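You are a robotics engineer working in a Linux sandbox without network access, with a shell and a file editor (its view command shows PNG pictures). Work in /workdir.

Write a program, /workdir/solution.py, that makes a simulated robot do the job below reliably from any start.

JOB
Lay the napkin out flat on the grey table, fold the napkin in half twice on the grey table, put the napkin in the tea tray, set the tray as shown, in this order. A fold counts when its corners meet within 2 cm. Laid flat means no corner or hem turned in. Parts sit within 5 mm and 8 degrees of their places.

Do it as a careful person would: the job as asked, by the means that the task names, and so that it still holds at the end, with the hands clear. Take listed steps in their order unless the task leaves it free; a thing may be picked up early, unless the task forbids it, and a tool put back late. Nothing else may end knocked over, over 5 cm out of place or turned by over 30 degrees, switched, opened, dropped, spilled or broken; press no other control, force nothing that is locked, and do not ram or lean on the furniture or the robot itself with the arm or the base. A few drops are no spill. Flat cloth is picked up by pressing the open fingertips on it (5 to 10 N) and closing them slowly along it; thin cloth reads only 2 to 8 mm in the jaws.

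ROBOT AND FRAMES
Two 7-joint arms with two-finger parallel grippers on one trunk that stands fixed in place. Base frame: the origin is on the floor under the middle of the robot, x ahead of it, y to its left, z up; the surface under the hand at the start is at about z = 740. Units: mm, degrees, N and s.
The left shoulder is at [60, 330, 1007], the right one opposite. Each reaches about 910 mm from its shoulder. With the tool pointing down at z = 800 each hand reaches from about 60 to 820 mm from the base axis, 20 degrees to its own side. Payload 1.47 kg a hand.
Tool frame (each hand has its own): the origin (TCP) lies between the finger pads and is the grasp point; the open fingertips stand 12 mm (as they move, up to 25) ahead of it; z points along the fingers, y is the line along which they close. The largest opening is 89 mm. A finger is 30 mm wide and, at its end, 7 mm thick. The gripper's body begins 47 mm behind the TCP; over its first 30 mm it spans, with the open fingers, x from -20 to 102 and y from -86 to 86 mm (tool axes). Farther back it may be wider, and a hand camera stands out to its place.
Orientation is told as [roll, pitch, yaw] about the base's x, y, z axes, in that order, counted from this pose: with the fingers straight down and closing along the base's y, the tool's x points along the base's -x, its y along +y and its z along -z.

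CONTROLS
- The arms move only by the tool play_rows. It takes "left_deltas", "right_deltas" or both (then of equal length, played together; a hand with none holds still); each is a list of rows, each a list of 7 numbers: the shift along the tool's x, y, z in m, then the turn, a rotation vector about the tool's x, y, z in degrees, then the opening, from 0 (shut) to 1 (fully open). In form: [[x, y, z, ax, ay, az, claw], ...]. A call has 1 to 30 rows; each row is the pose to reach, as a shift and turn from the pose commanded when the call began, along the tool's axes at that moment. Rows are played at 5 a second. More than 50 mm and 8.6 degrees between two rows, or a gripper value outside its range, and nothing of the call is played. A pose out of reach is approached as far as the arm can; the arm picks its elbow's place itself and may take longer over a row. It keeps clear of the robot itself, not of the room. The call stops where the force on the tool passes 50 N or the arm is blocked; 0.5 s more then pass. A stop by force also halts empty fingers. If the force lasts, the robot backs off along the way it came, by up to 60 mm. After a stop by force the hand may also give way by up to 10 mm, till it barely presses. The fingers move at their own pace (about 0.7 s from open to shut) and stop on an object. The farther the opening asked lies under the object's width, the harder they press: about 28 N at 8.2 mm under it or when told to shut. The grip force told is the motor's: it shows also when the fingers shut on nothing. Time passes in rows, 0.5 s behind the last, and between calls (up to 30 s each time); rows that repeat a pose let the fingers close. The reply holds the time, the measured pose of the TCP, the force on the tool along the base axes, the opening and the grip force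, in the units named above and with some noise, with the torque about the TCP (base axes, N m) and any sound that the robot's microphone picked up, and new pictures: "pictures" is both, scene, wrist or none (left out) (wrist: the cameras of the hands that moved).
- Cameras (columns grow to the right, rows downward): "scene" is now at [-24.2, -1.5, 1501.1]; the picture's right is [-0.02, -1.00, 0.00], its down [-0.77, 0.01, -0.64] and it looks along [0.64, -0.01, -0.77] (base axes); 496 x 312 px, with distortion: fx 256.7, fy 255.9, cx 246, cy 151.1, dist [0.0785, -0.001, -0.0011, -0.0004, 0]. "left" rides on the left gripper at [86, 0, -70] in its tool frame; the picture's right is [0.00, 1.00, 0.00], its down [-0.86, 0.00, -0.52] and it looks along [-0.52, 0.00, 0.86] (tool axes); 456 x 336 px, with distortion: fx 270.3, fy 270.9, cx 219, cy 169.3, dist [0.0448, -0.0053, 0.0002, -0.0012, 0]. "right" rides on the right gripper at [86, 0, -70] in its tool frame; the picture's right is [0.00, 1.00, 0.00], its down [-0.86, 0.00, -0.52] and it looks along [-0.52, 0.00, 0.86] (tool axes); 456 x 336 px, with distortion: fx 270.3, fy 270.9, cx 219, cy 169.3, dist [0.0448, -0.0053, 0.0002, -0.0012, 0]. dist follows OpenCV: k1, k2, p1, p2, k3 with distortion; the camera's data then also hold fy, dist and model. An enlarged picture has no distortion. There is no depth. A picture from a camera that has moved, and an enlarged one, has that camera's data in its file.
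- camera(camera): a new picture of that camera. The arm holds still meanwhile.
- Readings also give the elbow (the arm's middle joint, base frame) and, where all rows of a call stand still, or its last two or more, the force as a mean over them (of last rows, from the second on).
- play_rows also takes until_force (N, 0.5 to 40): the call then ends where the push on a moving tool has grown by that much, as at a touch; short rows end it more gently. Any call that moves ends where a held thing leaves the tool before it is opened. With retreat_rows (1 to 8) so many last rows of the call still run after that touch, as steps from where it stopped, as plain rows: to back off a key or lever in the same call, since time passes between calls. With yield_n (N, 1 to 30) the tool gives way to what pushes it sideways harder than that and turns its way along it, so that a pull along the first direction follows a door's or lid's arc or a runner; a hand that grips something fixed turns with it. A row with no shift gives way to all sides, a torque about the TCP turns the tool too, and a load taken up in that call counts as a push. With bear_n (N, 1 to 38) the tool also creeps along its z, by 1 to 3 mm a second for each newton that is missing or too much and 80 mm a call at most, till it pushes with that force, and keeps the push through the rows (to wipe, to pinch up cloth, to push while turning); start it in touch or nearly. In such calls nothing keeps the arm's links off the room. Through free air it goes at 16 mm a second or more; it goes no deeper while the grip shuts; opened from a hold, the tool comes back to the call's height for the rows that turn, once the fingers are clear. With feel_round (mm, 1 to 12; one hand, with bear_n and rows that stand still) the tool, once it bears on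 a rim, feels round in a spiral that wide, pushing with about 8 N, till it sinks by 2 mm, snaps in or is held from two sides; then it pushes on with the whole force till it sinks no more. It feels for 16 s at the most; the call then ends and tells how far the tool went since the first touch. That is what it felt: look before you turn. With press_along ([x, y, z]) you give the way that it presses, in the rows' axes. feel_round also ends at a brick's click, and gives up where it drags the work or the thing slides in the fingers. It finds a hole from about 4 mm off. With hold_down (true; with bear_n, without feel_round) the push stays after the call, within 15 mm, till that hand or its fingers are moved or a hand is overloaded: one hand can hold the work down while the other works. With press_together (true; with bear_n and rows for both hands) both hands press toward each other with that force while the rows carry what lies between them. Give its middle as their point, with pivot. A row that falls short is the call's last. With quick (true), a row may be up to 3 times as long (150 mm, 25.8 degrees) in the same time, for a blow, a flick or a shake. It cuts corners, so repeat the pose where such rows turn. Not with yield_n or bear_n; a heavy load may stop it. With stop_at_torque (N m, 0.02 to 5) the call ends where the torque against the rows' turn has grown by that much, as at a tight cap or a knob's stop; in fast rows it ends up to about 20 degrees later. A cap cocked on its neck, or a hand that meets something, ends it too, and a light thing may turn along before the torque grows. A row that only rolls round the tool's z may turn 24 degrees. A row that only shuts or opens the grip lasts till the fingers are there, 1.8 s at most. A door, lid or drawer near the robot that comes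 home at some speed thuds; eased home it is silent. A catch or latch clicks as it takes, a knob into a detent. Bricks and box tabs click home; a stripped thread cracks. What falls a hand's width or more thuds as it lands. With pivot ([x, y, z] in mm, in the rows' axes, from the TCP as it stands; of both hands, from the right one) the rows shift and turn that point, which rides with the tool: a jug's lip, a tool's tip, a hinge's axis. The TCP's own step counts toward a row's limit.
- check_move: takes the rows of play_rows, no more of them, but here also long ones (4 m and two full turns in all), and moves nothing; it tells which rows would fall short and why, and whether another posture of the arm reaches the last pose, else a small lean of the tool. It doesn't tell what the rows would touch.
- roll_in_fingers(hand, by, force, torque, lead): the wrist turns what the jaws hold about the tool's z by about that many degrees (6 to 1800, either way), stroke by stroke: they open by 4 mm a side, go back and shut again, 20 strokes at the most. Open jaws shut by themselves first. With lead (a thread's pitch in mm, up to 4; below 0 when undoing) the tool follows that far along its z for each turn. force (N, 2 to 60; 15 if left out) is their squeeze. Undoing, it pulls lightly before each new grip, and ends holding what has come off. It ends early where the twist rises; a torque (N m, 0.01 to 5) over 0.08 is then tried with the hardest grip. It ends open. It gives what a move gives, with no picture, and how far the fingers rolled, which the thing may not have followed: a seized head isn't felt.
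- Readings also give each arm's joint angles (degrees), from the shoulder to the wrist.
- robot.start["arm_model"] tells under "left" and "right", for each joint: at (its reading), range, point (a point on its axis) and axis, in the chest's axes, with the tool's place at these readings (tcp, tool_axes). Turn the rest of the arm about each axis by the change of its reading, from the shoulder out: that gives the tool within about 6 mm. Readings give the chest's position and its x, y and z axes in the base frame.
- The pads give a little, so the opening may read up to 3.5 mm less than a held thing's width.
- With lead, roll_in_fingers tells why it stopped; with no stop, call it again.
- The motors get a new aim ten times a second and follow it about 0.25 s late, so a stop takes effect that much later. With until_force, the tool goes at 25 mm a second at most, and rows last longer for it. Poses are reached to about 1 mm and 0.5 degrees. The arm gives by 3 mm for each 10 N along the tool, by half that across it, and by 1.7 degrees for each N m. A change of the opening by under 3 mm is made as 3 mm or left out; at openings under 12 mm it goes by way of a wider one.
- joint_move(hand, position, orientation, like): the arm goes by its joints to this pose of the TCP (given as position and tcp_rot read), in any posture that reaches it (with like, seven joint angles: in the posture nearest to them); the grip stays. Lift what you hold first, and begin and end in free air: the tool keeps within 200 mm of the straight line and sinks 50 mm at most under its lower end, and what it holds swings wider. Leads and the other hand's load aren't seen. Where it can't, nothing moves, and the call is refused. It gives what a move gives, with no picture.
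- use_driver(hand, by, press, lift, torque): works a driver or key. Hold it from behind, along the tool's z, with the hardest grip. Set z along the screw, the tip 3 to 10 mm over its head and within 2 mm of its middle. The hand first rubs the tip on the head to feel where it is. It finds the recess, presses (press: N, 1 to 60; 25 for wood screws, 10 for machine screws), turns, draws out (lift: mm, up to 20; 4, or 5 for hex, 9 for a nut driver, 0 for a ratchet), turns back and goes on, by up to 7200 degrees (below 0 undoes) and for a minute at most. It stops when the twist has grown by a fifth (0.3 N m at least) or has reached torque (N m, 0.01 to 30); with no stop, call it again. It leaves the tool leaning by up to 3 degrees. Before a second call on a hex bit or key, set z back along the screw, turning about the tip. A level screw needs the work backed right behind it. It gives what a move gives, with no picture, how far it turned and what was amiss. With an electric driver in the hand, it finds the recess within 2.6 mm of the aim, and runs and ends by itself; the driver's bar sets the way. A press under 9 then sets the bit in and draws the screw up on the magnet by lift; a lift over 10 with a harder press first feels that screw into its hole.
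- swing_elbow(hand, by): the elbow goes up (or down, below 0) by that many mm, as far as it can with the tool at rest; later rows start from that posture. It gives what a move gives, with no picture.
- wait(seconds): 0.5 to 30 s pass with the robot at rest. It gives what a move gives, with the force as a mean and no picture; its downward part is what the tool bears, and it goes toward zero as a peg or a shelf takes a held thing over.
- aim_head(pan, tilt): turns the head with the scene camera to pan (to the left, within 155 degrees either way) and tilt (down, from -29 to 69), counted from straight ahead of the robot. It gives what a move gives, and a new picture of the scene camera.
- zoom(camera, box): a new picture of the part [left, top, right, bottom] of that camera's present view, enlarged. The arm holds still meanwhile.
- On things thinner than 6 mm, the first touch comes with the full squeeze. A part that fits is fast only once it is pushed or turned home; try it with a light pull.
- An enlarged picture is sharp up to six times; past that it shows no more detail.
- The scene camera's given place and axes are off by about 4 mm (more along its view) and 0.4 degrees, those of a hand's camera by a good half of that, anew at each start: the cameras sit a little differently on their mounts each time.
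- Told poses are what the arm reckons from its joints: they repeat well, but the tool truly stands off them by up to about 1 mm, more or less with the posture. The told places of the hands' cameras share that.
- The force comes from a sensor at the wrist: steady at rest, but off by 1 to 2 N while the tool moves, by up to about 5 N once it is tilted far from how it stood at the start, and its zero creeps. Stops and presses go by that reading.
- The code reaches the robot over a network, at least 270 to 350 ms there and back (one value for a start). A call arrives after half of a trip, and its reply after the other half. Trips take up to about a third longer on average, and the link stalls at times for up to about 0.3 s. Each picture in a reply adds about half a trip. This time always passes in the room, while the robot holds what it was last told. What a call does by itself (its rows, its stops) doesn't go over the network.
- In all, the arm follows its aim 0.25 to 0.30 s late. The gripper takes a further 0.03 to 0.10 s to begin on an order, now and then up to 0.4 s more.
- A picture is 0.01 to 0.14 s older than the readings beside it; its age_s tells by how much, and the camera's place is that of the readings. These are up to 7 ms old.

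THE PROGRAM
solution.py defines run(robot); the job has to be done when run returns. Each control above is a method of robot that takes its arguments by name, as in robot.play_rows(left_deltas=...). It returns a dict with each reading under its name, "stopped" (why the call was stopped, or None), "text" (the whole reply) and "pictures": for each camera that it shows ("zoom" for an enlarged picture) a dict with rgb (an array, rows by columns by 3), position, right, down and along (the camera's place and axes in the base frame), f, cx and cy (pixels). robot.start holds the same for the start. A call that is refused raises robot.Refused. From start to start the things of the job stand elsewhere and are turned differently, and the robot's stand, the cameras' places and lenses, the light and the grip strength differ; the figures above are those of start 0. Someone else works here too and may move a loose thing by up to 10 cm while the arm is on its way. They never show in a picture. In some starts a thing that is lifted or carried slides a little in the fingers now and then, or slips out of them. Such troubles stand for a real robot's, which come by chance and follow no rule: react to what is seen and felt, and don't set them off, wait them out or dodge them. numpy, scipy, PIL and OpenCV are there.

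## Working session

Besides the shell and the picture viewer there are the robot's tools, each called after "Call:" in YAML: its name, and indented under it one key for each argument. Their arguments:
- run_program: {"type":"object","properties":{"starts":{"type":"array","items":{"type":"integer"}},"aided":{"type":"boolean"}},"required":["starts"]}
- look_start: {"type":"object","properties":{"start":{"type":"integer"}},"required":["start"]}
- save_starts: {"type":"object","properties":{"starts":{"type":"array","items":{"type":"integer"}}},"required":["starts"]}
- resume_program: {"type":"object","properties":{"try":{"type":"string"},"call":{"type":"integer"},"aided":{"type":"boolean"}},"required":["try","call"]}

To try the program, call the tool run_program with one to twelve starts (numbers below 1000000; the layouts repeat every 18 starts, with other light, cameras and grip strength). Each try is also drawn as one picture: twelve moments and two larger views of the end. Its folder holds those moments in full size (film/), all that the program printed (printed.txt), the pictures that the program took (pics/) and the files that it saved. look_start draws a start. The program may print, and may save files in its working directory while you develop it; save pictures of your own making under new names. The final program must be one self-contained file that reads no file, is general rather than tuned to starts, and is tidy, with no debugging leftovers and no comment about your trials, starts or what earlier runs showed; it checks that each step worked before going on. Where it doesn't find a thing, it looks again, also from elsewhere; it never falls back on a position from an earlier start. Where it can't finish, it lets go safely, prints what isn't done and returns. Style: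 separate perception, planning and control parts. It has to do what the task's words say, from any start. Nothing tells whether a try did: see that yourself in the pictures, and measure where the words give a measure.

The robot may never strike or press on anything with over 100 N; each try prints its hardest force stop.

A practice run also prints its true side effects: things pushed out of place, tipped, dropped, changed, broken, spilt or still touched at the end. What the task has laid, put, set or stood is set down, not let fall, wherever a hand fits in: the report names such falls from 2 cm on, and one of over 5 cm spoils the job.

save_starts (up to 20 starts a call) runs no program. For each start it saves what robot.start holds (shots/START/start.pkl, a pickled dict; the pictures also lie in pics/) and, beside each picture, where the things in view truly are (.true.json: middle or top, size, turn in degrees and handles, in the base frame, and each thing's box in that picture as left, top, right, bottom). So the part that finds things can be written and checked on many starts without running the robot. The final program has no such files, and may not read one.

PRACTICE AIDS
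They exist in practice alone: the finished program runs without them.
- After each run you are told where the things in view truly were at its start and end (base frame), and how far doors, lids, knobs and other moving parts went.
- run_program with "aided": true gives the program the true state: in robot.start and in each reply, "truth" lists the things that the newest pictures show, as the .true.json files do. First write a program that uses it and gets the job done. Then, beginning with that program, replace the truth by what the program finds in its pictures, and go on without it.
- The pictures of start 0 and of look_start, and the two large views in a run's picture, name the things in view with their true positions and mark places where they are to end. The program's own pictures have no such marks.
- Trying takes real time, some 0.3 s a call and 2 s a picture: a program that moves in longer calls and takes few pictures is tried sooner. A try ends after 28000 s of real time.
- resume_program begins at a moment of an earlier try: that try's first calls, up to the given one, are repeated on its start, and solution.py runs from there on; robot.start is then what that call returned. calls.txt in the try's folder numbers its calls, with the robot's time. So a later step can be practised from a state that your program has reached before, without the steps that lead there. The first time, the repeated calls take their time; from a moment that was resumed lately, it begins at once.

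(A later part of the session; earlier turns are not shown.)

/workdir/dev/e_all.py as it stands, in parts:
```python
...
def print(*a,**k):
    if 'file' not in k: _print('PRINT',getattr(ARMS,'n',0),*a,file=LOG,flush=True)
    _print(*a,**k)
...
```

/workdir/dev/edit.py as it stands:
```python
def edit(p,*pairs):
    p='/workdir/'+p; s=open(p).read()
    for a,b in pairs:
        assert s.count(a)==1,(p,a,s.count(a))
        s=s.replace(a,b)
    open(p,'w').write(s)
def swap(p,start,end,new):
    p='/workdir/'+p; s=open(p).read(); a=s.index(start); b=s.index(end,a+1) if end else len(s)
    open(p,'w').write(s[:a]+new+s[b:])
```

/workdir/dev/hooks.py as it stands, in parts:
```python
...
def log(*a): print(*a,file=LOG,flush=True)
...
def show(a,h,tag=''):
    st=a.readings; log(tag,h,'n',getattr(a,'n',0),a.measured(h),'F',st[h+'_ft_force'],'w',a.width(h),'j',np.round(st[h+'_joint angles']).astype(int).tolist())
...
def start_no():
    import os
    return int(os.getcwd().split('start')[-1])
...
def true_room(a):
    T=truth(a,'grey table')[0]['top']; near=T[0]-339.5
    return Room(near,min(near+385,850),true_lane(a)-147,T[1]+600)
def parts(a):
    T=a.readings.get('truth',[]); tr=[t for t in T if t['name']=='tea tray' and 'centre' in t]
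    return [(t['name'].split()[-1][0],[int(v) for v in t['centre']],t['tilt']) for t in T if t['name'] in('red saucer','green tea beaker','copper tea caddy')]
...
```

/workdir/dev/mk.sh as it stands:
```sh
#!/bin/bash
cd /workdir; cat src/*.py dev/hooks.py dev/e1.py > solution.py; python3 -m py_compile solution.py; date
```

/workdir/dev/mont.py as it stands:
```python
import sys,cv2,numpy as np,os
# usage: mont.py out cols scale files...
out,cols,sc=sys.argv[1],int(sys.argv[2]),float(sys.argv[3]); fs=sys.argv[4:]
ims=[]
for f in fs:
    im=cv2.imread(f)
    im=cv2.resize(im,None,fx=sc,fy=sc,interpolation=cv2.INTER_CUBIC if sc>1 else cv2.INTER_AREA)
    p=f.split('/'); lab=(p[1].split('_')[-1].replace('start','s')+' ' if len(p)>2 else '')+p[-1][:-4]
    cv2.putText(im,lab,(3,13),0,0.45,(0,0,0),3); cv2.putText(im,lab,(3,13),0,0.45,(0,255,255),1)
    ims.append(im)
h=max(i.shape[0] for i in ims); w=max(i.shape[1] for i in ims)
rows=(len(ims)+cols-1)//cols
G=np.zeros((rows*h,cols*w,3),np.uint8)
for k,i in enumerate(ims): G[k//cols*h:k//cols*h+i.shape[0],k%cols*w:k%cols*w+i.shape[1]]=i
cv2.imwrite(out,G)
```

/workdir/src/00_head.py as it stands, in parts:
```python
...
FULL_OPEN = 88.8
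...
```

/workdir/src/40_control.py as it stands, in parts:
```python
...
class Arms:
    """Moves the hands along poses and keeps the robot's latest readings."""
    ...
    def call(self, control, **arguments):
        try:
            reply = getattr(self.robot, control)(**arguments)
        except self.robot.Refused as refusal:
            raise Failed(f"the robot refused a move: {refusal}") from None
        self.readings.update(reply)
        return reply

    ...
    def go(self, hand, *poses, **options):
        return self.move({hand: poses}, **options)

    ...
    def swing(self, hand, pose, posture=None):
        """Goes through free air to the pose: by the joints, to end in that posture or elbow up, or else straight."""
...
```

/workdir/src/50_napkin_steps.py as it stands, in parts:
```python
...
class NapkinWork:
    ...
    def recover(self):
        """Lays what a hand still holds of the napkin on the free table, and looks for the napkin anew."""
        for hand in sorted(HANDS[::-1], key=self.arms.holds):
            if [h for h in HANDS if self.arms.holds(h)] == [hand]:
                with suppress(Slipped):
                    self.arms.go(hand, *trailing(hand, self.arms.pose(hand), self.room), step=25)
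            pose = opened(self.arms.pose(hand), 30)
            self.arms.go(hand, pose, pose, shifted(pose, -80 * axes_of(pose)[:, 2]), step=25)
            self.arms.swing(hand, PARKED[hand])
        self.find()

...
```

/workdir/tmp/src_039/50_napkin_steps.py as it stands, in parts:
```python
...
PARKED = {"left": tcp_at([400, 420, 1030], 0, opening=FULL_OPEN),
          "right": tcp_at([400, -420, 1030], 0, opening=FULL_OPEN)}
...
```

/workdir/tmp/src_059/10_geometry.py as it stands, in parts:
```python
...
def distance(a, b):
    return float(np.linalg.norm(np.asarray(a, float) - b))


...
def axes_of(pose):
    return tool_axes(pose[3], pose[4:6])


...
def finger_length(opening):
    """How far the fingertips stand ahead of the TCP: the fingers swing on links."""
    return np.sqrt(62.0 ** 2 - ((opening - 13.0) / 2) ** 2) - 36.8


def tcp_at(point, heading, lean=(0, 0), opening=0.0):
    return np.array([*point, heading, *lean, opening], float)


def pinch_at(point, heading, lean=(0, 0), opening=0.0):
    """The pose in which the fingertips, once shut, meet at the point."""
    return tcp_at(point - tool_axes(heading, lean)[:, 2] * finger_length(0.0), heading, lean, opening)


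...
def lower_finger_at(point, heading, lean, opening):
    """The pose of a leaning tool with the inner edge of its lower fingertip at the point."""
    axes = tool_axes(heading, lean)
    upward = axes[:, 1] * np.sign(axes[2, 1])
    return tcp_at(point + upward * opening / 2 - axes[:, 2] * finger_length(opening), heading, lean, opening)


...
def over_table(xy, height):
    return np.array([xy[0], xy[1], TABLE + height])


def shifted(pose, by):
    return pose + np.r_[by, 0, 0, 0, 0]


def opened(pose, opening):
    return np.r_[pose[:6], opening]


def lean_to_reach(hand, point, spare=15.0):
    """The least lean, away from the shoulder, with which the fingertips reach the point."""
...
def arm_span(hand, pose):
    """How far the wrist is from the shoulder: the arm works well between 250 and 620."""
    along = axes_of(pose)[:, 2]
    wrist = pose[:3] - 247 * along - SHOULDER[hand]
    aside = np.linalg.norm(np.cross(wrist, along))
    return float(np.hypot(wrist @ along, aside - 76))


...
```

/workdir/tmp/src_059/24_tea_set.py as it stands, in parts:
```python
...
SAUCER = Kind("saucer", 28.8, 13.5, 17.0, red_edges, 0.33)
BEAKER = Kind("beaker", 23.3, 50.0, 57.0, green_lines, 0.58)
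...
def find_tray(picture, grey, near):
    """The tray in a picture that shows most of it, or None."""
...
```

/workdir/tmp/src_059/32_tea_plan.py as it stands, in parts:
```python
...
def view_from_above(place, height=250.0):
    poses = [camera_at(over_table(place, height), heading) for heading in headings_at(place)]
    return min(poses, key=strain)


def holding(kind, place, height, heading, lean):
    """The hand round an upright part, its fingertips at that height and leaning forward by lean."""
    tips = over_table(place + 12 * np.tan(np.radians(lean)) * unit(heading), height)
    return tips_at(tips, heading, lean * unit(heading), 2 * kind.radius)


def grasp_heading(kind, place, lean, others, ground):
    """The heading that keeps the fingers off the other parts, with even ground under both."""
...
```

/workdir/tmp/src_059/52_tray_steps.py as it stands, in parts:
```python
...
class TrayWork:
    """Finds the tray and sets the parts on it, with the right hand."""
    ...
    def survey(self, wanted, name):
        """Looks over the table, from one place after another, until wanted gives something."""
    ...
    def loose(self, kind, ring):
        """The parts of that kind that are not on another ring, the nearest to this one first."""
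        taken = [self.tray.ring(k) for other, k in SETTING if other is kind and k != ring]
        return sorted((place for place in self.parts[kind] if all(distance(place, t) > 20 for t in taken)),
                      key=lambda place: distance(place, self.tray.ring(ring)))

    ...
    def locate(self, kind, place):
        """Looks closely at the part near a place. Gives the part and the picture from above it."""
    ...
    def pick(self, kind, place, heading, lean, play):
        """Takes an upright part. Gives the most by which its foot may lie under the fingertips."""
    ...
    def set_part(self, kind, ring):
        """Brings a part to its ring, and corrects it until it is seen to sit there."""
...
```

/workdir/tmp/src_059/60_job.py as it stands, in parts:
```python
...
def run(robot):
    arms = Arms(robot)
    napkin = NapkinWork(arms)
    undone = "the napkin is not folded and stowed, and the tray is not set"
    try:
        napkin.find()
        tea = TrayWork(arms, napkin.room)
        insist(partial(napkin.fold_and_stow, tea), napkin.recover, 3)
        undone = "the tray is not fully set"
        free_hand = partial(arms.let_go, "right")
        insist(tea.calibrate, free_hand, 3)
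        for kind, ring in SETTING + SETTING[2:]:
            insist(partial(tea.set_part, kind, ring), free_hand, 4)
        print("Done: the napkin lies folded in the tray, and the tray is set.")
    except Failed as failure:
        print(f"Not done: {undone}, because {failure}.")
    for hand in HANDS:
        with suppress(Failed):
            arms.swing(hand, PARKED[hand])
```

```bash
cd /workdir && cp solution.py tmp/solution_064.py && for s in 228 229 230 232 233 234; do echo "== $s"; awk '{print $4}' runs/064_start$s/calls.txt | cut -c1 | tr -d '\n' | tail -c 150; echo; ls runs/064_start$s/pics/*.png | sed 's#.*/##; s/.png//; s/_left/L/; s/_right/R/' | tail -42 | tr '\n' ' '; echo; done; tail -12 runs/064_start234/calls.txt
```

```text
== 228
pppjpppppcpppppcjcpcpcjcpcpcpppppjpcpcpcppppcpppppcjcpcpcppppcpppppcjcpcpcppppcpppppcjcpcpcppppcpppppcjcpcpcpcppppppppcpcppppcpppppcpcjcpcjcpcjcpcpcjj
180R 182R 184R 186R 189R 191R 200R 202R 204R 210R 216R 218R 221R 223R 228R 235R 237R 239R 241R 247R 253R 255R 257R 259R 265R 271R 273R 275R 278R 280R 290R 292R 297R 303R 305R 308R 310R 312R 314R 316R 318R 320R 
== 229
ppjpcjpppppjpppppcpppppcjcpcpcjcpcpcppppcpppppcjcpcpcppppcpppppcjcpcpcppppcpppppcjcpcpcppppcpppppcjcpcpcpcpppppjpcpcpcpcpppjpcpcpcpcpppjpcpcpcpcpppjjp
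166L 181R 188R 190R 192R 194R 197R 199R 201R 207R 213R 215R 217R 219R 225R 231R 233R 235R 238R 243R 249R 252R 254R 256R 261R 268R 270R 272R 274R 276R 285R 287R 289R 291R 297R 299R 302R 304R 310R 312R 314R 316R 
== 230
pppppcpppppcjcpcpcjcpcpcppppcpppppcjcpcpcppppcpppppcjcpcpcppppcpppppcjcpcpcppppcpppppcjcpcpcpcpppppjpcpcpcpcppppcpppppcpcjcpcjcpcjcpcpcppppcpppppcpcjj
175R 177R 179R 181R 187R 194R 196R 198R 200R 206R 212R 214R 216R 219R 224R 231R 233R 235R 237R 243R 249R 251R 253R 255R 258R 266R 268R 270R 273R 278R 284R 286R 289R 291R 293R 295R 297R 299R 301R 307R 313R 315R 
== 232
cpcpcjcpcpcppppcpppppcjcpcpcppppcpppppcjcpcpcppppcpppppcppppcpppppcjcpcpcppppcpppppcjcpcpcpcppppjpcpcpcpcpppppppjpcpcpcpcppppcpppppcpcjcpcjcpcjcpcpcjj
269R 275R 281R 283R 286R 288R 293R 300R 302R 304R 306R 311R 318R 323R 329R 331R 334R 336R 341R 347R 349R 352R 354R 356R 363R 365R 367R 369R 380R 382R 384R 386R 392R 398R 400R 402R 404R 406R 408R 410R 413R 415R 
== 233
ppppjpppppcpppppcjcpcpcjcpcpcppppcpppppcjcpcpcppppjpcpcpcppppcpppppcjcpcpcppppcpppppcjcpcpcppppcpppppcjcpcpcpcppppppppcpcppppcpppppcpcjcpcjcpcjcpcpcjj
161R 164R 166R 168R 170R 172R 178R 185R 187R 189R 191R 199R 201R 203R 209R 215R 217R 220R 222R 227R 234R 236R 238R 240R 246R 252R 254R 256R 258R 260R 270R 272R 278R 284R 286R 288R 291R 293R 295R 297R 299R 301R 
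== 234
jjcjcpppjpcpppjpcjcpppjpcppppjpcpppjpcjcpppjpcpppjpcpppjpcpppjpcppppjpcjcjcjcppppccppppjpcpppjpcjpppppjpcpjcpjcpppjpcjpppjppjpj
000L 000R 000_scene 004L 006L 015L 023L 025L 033L 042L 050L 053L 061L 068L 076L 083L 092L 095L 097L 099L 106L 107R 116L 123L 134L 137R 140L 147L 
116 283.4 s play_rows
117 283.7 s camera
118 287.1 s joint_move
119 288.6 s play_rows
120 290.9 s play_rows
121 293.4 s play_rows
122 294.8 s joint_move
123 296.3 s play_rows
124 298.2 s play_rows
125 301.5 s joint_move
126 303.0 s play_rows
127 304.1 s joint_move
```

View /workdir/runs/064_start234/film.png

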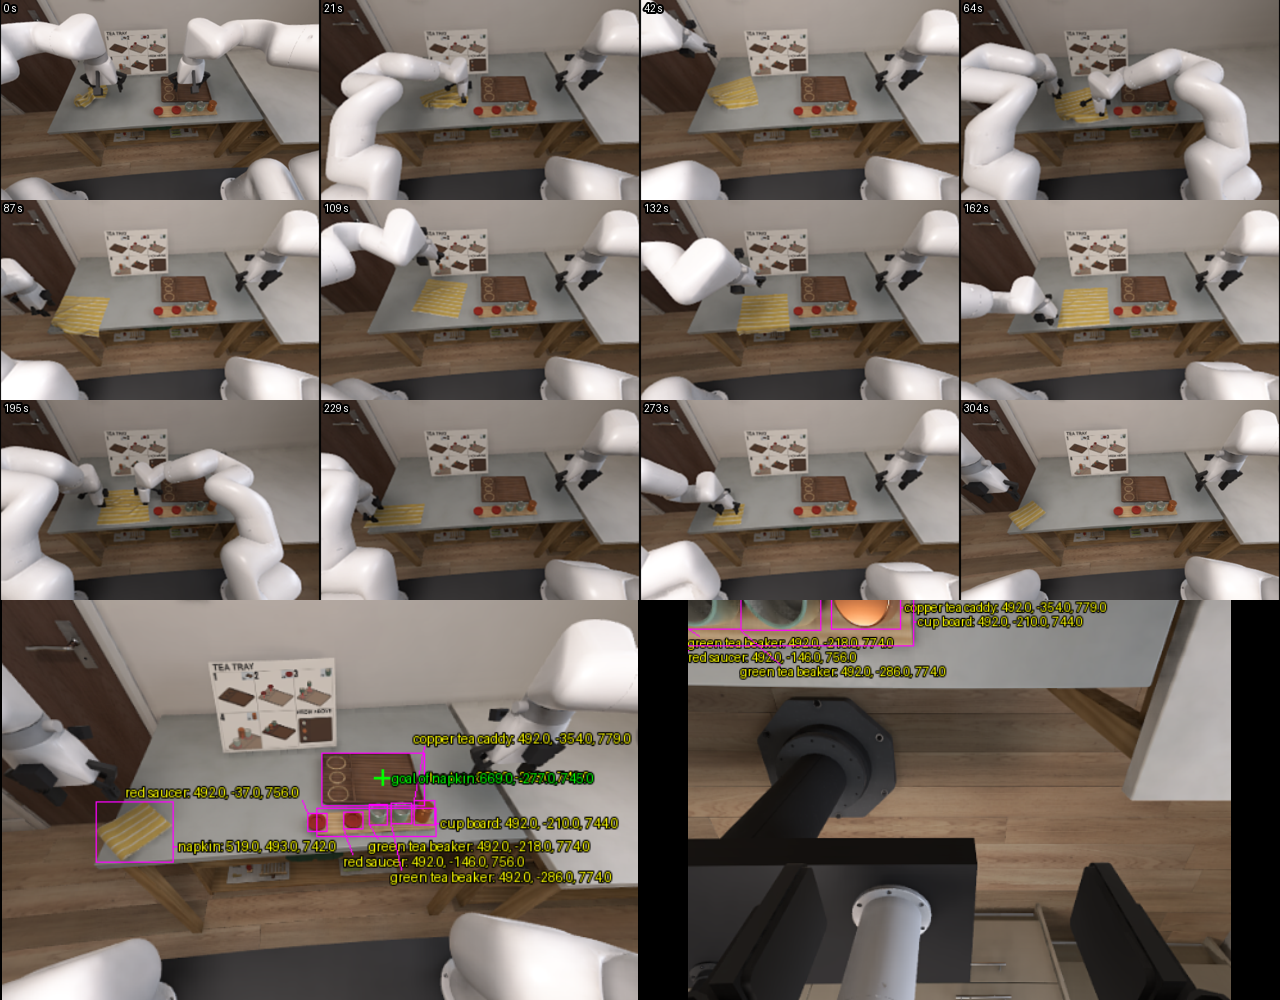

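```bash
cd /workdir && cat > dev/e1.py <<'E'
@guarded
def run(robot):
    a=Arms(robot); show(a,'left')
    log([ (j.get('range')) for j in robot.start['arm_model']['left']['joints']] if 'arm_model' in robot.start and 'joints' in robot.start['arm_model']['left'] else list(robot.start.keys()))
    p=a.pose('left'); tip=p[:3]+axes_of(p)[:,2]*finger_length(0); place=tip[:2]-[0,30]; log('place',place)
    def pose(out, height, opening):
        return lower_finger_at(over_table(place + [0, out], height), 0, (0, -65), opening)
    above = pinch_at(over_table(place + [0, 30], 130), 0, (0, -50), 64)
    log([round(arm_span('left',q)) for q in (above,pose(48,-30,64),pose(0,-30,64))])
    try: a.go('left',above,pose(48,-30,64),pose(0,-30,64))
    except Failed as e: log(e)
    log(a.readings['text'][:900]); show(a,'left'); log(pose(0,-30,64))
E
bash dev/mk.sh
```

```text
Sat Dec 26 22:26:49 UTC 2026
```

Call:
resume_program:
  try: "064_start234"
  call: 119
  aided: true

```text
start 234: the program ran to its end; ended at 292 s after 1 calls; force stops 0; side effects: none; picture: runs/065_start234/film.png
truly, at the start (base frame, mm): napkin middle [649.0, 396.0, 759.0], its own corners [[604.0, 395.0, 742.0], [635.0, 484.0, 752.0], [712.0, 349.0, 785.0], [630.0, 299.0, 741.0]], 28% lying open; grey table top [750.0, -35.0, 740.0], turned 90.0 degrees; tea tray top [669.0, -277.0, 745.0], turned -94.0 degrees; tea tray middle [672.0, -228.0, 749.0], turned -94.0 degrees; red saucer middle [492.0, -37.0, 756.0], turned -118.0 degrees; green tea beaker middle [492.0, -218.0, 774.0], turned -90.0 degrees; red saucer middle [492.0, -146.0, 756.0], turned -90.0 degrees; green tea beaker middle [492.0, -286.0, 774.0], turned -90.0 degrees; copper tea caddy middle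 [492.0, -354.0, 779.0], turned -90.0 degrees; cup board middle [492.0, -210.0, 744.0], turned -90.0 degrees
truly, at the end (base frame, mm): napkin middle [519.0, 493.0, 742.0], its own corners [[522.0, 393.0, 742.0], [520.0, 397.0, 745.0], [521.0, 395.0, 741.0], [524.0, 394.0, 741.0]], 27% lying open; grey table top [750.0, -35.0, 740.0], turned 90.0 degrees; tea tray top [669.0, -277.0, 745.0], turned -94.0 degrees; tea tray middle [672.0, -228.0, 749.0], turned -94.0 degrees; red saucer middle [492.0, -37.0, 756.0], turned -118.0 degrees; green tea beaker middle [492.0, -218.0, 774.0], turned -90.0 degrees; red saucer middle [492.0, -146.0, 756.0], turned -90.0 degrees; green tea beaker middle [492.0, -286.0, 774.0], turned -90.0 degrees; copper tea caddy middle [492.0, -354.0, 779.0], turned -90.0 degrees; cup board middle [492.0, -210.0, 744.0], turned -90.0 degrees
truly, parts that move: green mailer left front ear turns from 90 (shut) to 0 (open) degrees: -0 at the start, -0 to -0 on the way, -0 at the end
```

```bash
cd /workdir && cat runs/065*/log.txt | cut -c1-500; python3 dev/mont.py tmp/a.png 4 1.0 runs/064_start229/pics/{268,270,272,274,276,285,287,289,291,297,314,316}_right.png
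```

```text
 left n 0 [520.6 624.  945.7   0.    0.  -50.   64. ] F [-0.2, -0.2, -0.2] w 64.0 j [-70, 55, 44, 58, 6, 106, -31]
['stopped', 'text', 'time', 'left_position', 'left_tcp_rot', 'left_ft_force', 'left_mean force', 'left_torque', 'left_gripper_width', 'left_grip_force', 'left_joint angles', 'left_elbow', 'right_position', 'right_tcp_rot', 'right_ft_force', 'right_mean force', 'right_torque', 'right_gripper_width', 'right_grip_force', 'right_joint angles', 'right_elbow', "left joints allow a turn about the tool's z of", 'chest position', 'chest axes', 'head pan, tilt', 'truth', 'pictures', 'arm_model']
place [520.6 575. ]
[609, 652, 615]
time: 291.3
left_position: [520.5, 580.6, 748.0]
left_tcp_rot: [65.0, -0.3, 180.0]
left_ft_force: [0.2, 0.0, -0.1]
left_torque: [-0.03, 0.03, -0.03]
left_gripper_width: 64.0
left_grip_force: 0.1
left_joint angles: [-68.3, 78.0, 42.1, 59.2, 5.1, 97.1, -38.9]
left_elbow: [201.8, 591.0, 1029.9]
right_position: [400.6, -419.7, 1030.8]
right_tcp_rot: [0.1, 0.0, -179.7]
right_ft_force: [0.0, 0.1, 0.0]
right_torque: [-0.01, -0.01, 0.01]
right_gripper_width: 88.4
right_grip_force: 0.1
right_joint angles: [-0.9, -25.2, -11.5, 130.2, -5.1, 74.6, -10.2]
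right_elbow: [-18.9, -339.1, 1293.9]
left joints allow a turn about the tool's z of: [160.0, -230.0]
chest position: [0.1, 0.0, 1007.0]
chest axes: [[1.0, 0.0, 0.0], [0.0, 1.0, 0.0], [0.0, 0.0, 1.0]]
head pan, tilt: [-4.1, 49.9]
 left n 1 [520.5 580.6 748.    0.2  -0.2 -65.   64. ] F [0.2, 0.0, -0.1] w 64.0 j [-68, 78, 42, 59, 5, 97, -39]
[520.6 579.3 747.3   0.    0.  -65.   64. ]
```

View /workdir/tmp/a.png

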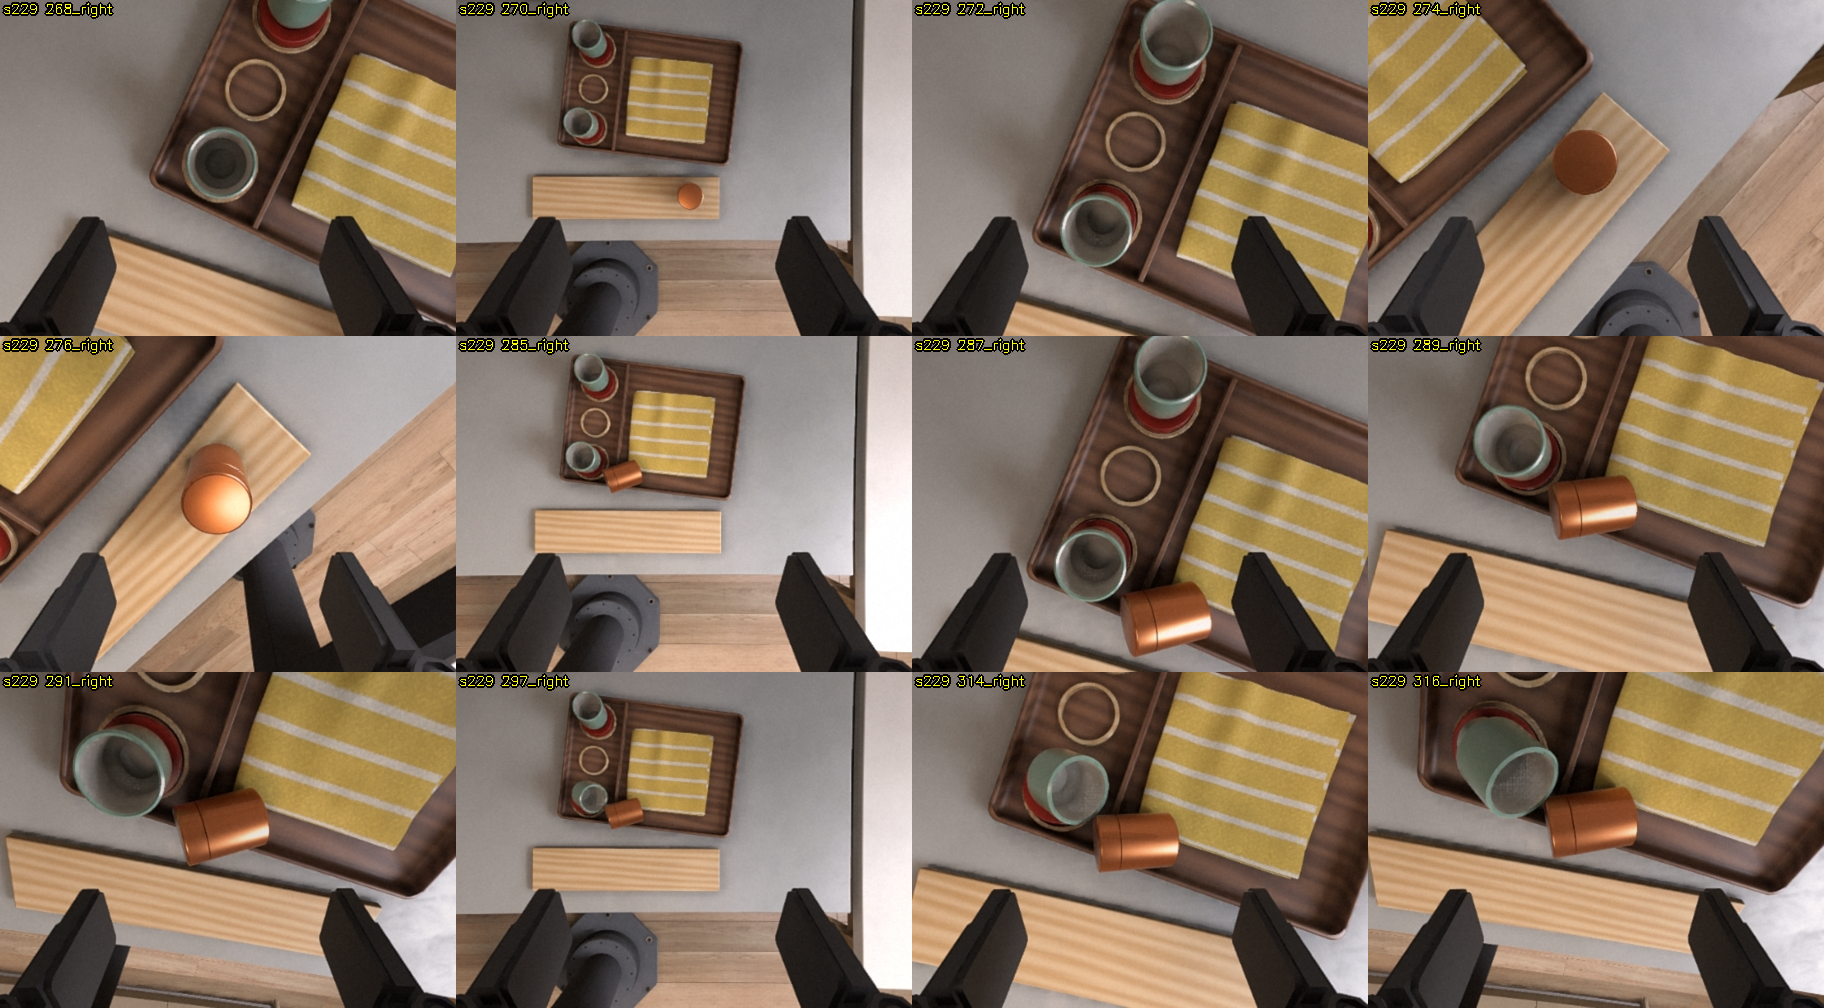

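```bash
cd /workdir && python3 dev/mont.py tmp/a.png 4 0.95 runs/064_start228/pics/{186,191,200,204}_right.png runs/064_start230/pics/{249,258,266,273}_right.png runs/064_start232/pics/{354,356,367,369}_right.png runs/064_start232/pics/{380,386}_right.png runs/064_start233/pics/{191,203}_right.png
```

```text
(no output)
```

View /workdir/tmp/a.png

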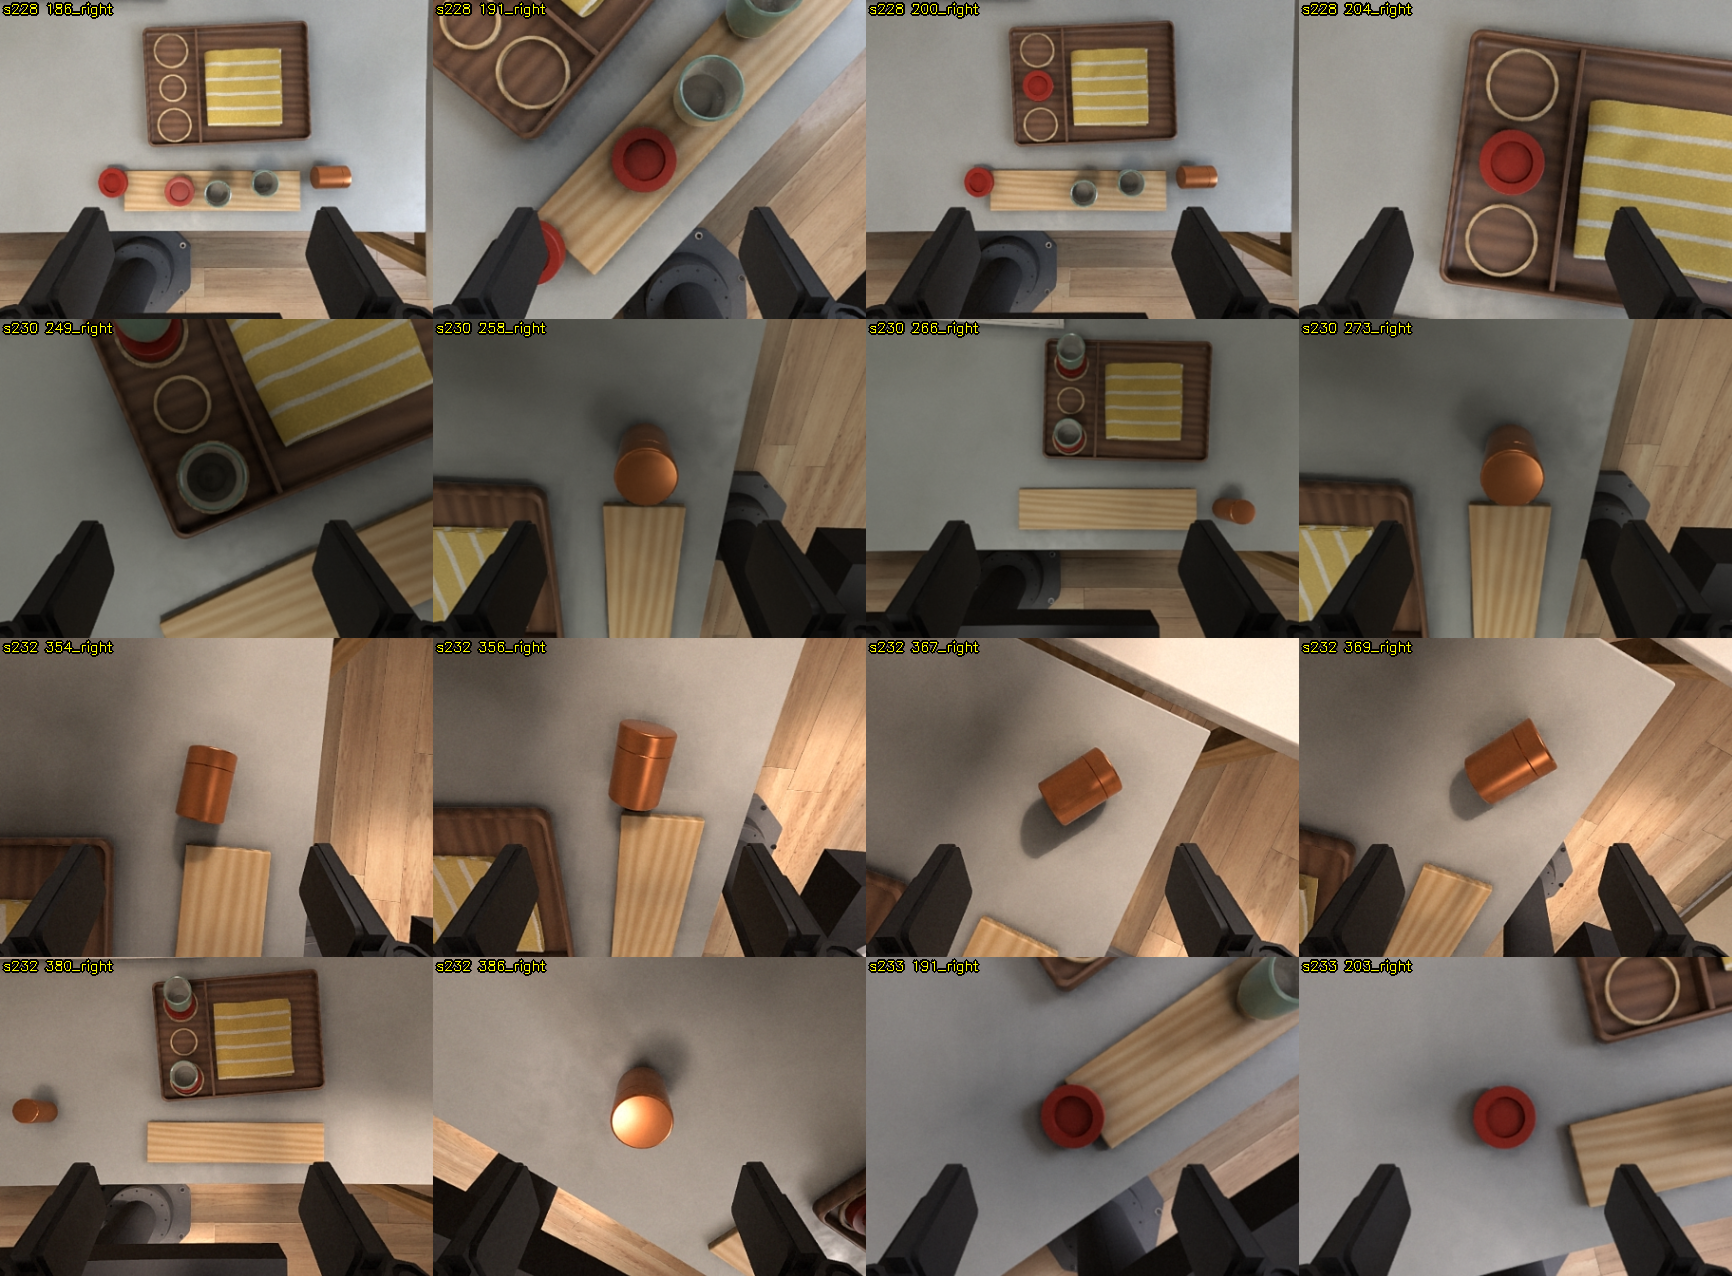

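```bash
cd /workdir && python3 - <<'E'
import pickle,glob
f=sorted(glob.glob('/workdir/runs/057_start180/pic_*.pkl'))[-1]
for t in pickle.load(open(f,'rb'))['truth']:
    if t['name'] in('green tea beaker','copper tea caddy','red saucer','tea tray'): print({k:v for k,v in t.items() if k!='box'})
E
cat > tmp/ed.py <<'E'
exec(open('/workdir/dev/edit.py').read())
edit('src/50_napkin_steps.py',('''        def pose(out, height, opening):
            return lower_finger_at(over_table(place + [0, out], height), 0, (0, -65), opening)
''','''        def pose(out, height, opening):
            return lower_finger_at(over_table(place + [0, out], height), 0, (0, out / 5 - 65), opening)
'''),('''            self.arms.go(hand, pose, pose, shifted(pose, -80 * axes_of(pose)[:, 2]), step=25)
''','''            with suppress(Failed):
                self.arms.go(hand, pose, pose, shifted(pose, -80 * axes_of(pose)[:, 2]), step=25)
'''))
E
python3 tmp/ed.py; cat > dev/e1.py <<'E'
RNG=np.random.default_rng(start_no())
def tru(a): return [t for t in a.readings['truth'] if t['name']=='green tea beaker']
def views(w,place):
    a=w.arms; pose=view_from_above(place); a.go('right',pose); w.picture(); n1=a.n
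    a.go("right", tcp_at(over_table(place, 140), pose[3], pose[4:6] * 0.1 + lean_to_reach("right", over_table(place, 120)), FULL_OPEN)); w.picture()
    log('VIEWS',n1,a.n,*place.round())
@guarded
def run(robot):
    a=Arms(robot); room=true_room(a); a.swing('left',PARKED['left']); w=TrayWork(a,room); w.find_tray()
    for k in (1,-1): w.set_part(SAUCER,k)
    places=w.survey(lambda:w.loose(BEAKER,1),'beaker')
    for i,(place,ring) in enumerate(zip(places,(1,-1))):
        part,picture=w.locate(BEAKER,place); goal=w.tray.ring(ring)
        others=[p for ps in w.parts.values() for p in ps if distance(p,part.place)>35]
        h=grasp_heading(BEAKER,part.place,0,others,partial(ground_heights,picture,w.grey)); d=w.pick(BEAKER,part.place,h,0,16)
        held=lambda p,h,lean=0: opened(holding(BEAKER,p,80+d,h,lean),37)
        s=RNG.uniform(0.2,0.85); p=part.place+s*(goal-part.place)
        with suppress(Slipped):
            if i==0:
                q=part.place+(s+0.15)*(goal-part.place)
                a.go('right',held(part.place,h),held(p,h),opened(held(q,h),70),opened(held(q,h),70),step=35)
            else:
                p=p+[0,RNG.uniform(-60,200)]; h=RNG.uniform(-60,90)
                a.go('right',held(part.place,h),held(p,h,50),held(p,h,50),opened(held(p,h,50),70),opened(held(p,h,50),70),step=35)
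        a.call('wait',seconds=3)
        w.survey(lambda:1,'x'); log('SURVEY',a.n)
        T=tru(a); t=min(T,key=lambda t:distance(t['centre'][:2],p)); log('FELL',i,t['centre'],t['tilt'],len(T))
        views(w,np.array(t['centre'][:2])+RNG.uniform(-10,10,2))
E
bash dev/mk.sh
```

```text
{'name': 'tea tray', 'top': [669.0, -279.0, 745.0], 'size': [208.0, 218.0], 'yaw': -94.0}
{'name': 'tea tray', 'centre': [672.0, -229.0, 749.0], 'size': [320.0, 230.0, 18.0], 'yaw': -94.0, 'tilt': 0, 'foot_top_z': [740.0, 758.0]}
{'name': 'red saucer', 'centre': [606.0, -118.0, 752.0], 'size': [58.0, 58.0, 14.0], 'yaw': -157.0, 'tilt': 0, 'foot_top_z': [745.0, 758.0]}
{'name': 'green tea beaker', 'centre': [750.0, -127.0, 779.0], 'size': [49.0, 48.0, 50.0], 'yaw': -158.0, 'tilt': 0, 'foot_top_z': [754.0, 804.0]}
{'name': 'red saucer', 'centre': [751.0, -127.0, 752.0], 'size': [58.0, 58.0, 14.0], 'yaw': -155.0, 'tilt': 0, 'foot_top_z': [745.0, 758.0]}
{'name': 'green tea beaker', 'centre': [606.0, -118.0, 779.0], 'size': [49.0, 48.0, 50.0], 'yaw': -159.0, 'tilt': 0, 'foot_top_z': [754.0, 804.0]}
{'name': 'copper tea caddy', 'centre': [680.0, -122.0, 775.0], 'size': [44.0, 44.0, 60.0], 'yaw': -91.0, 'tilt': 0, 'foot_top_z': [745.0, 805.0]}
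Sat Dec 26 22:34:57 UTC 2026
```

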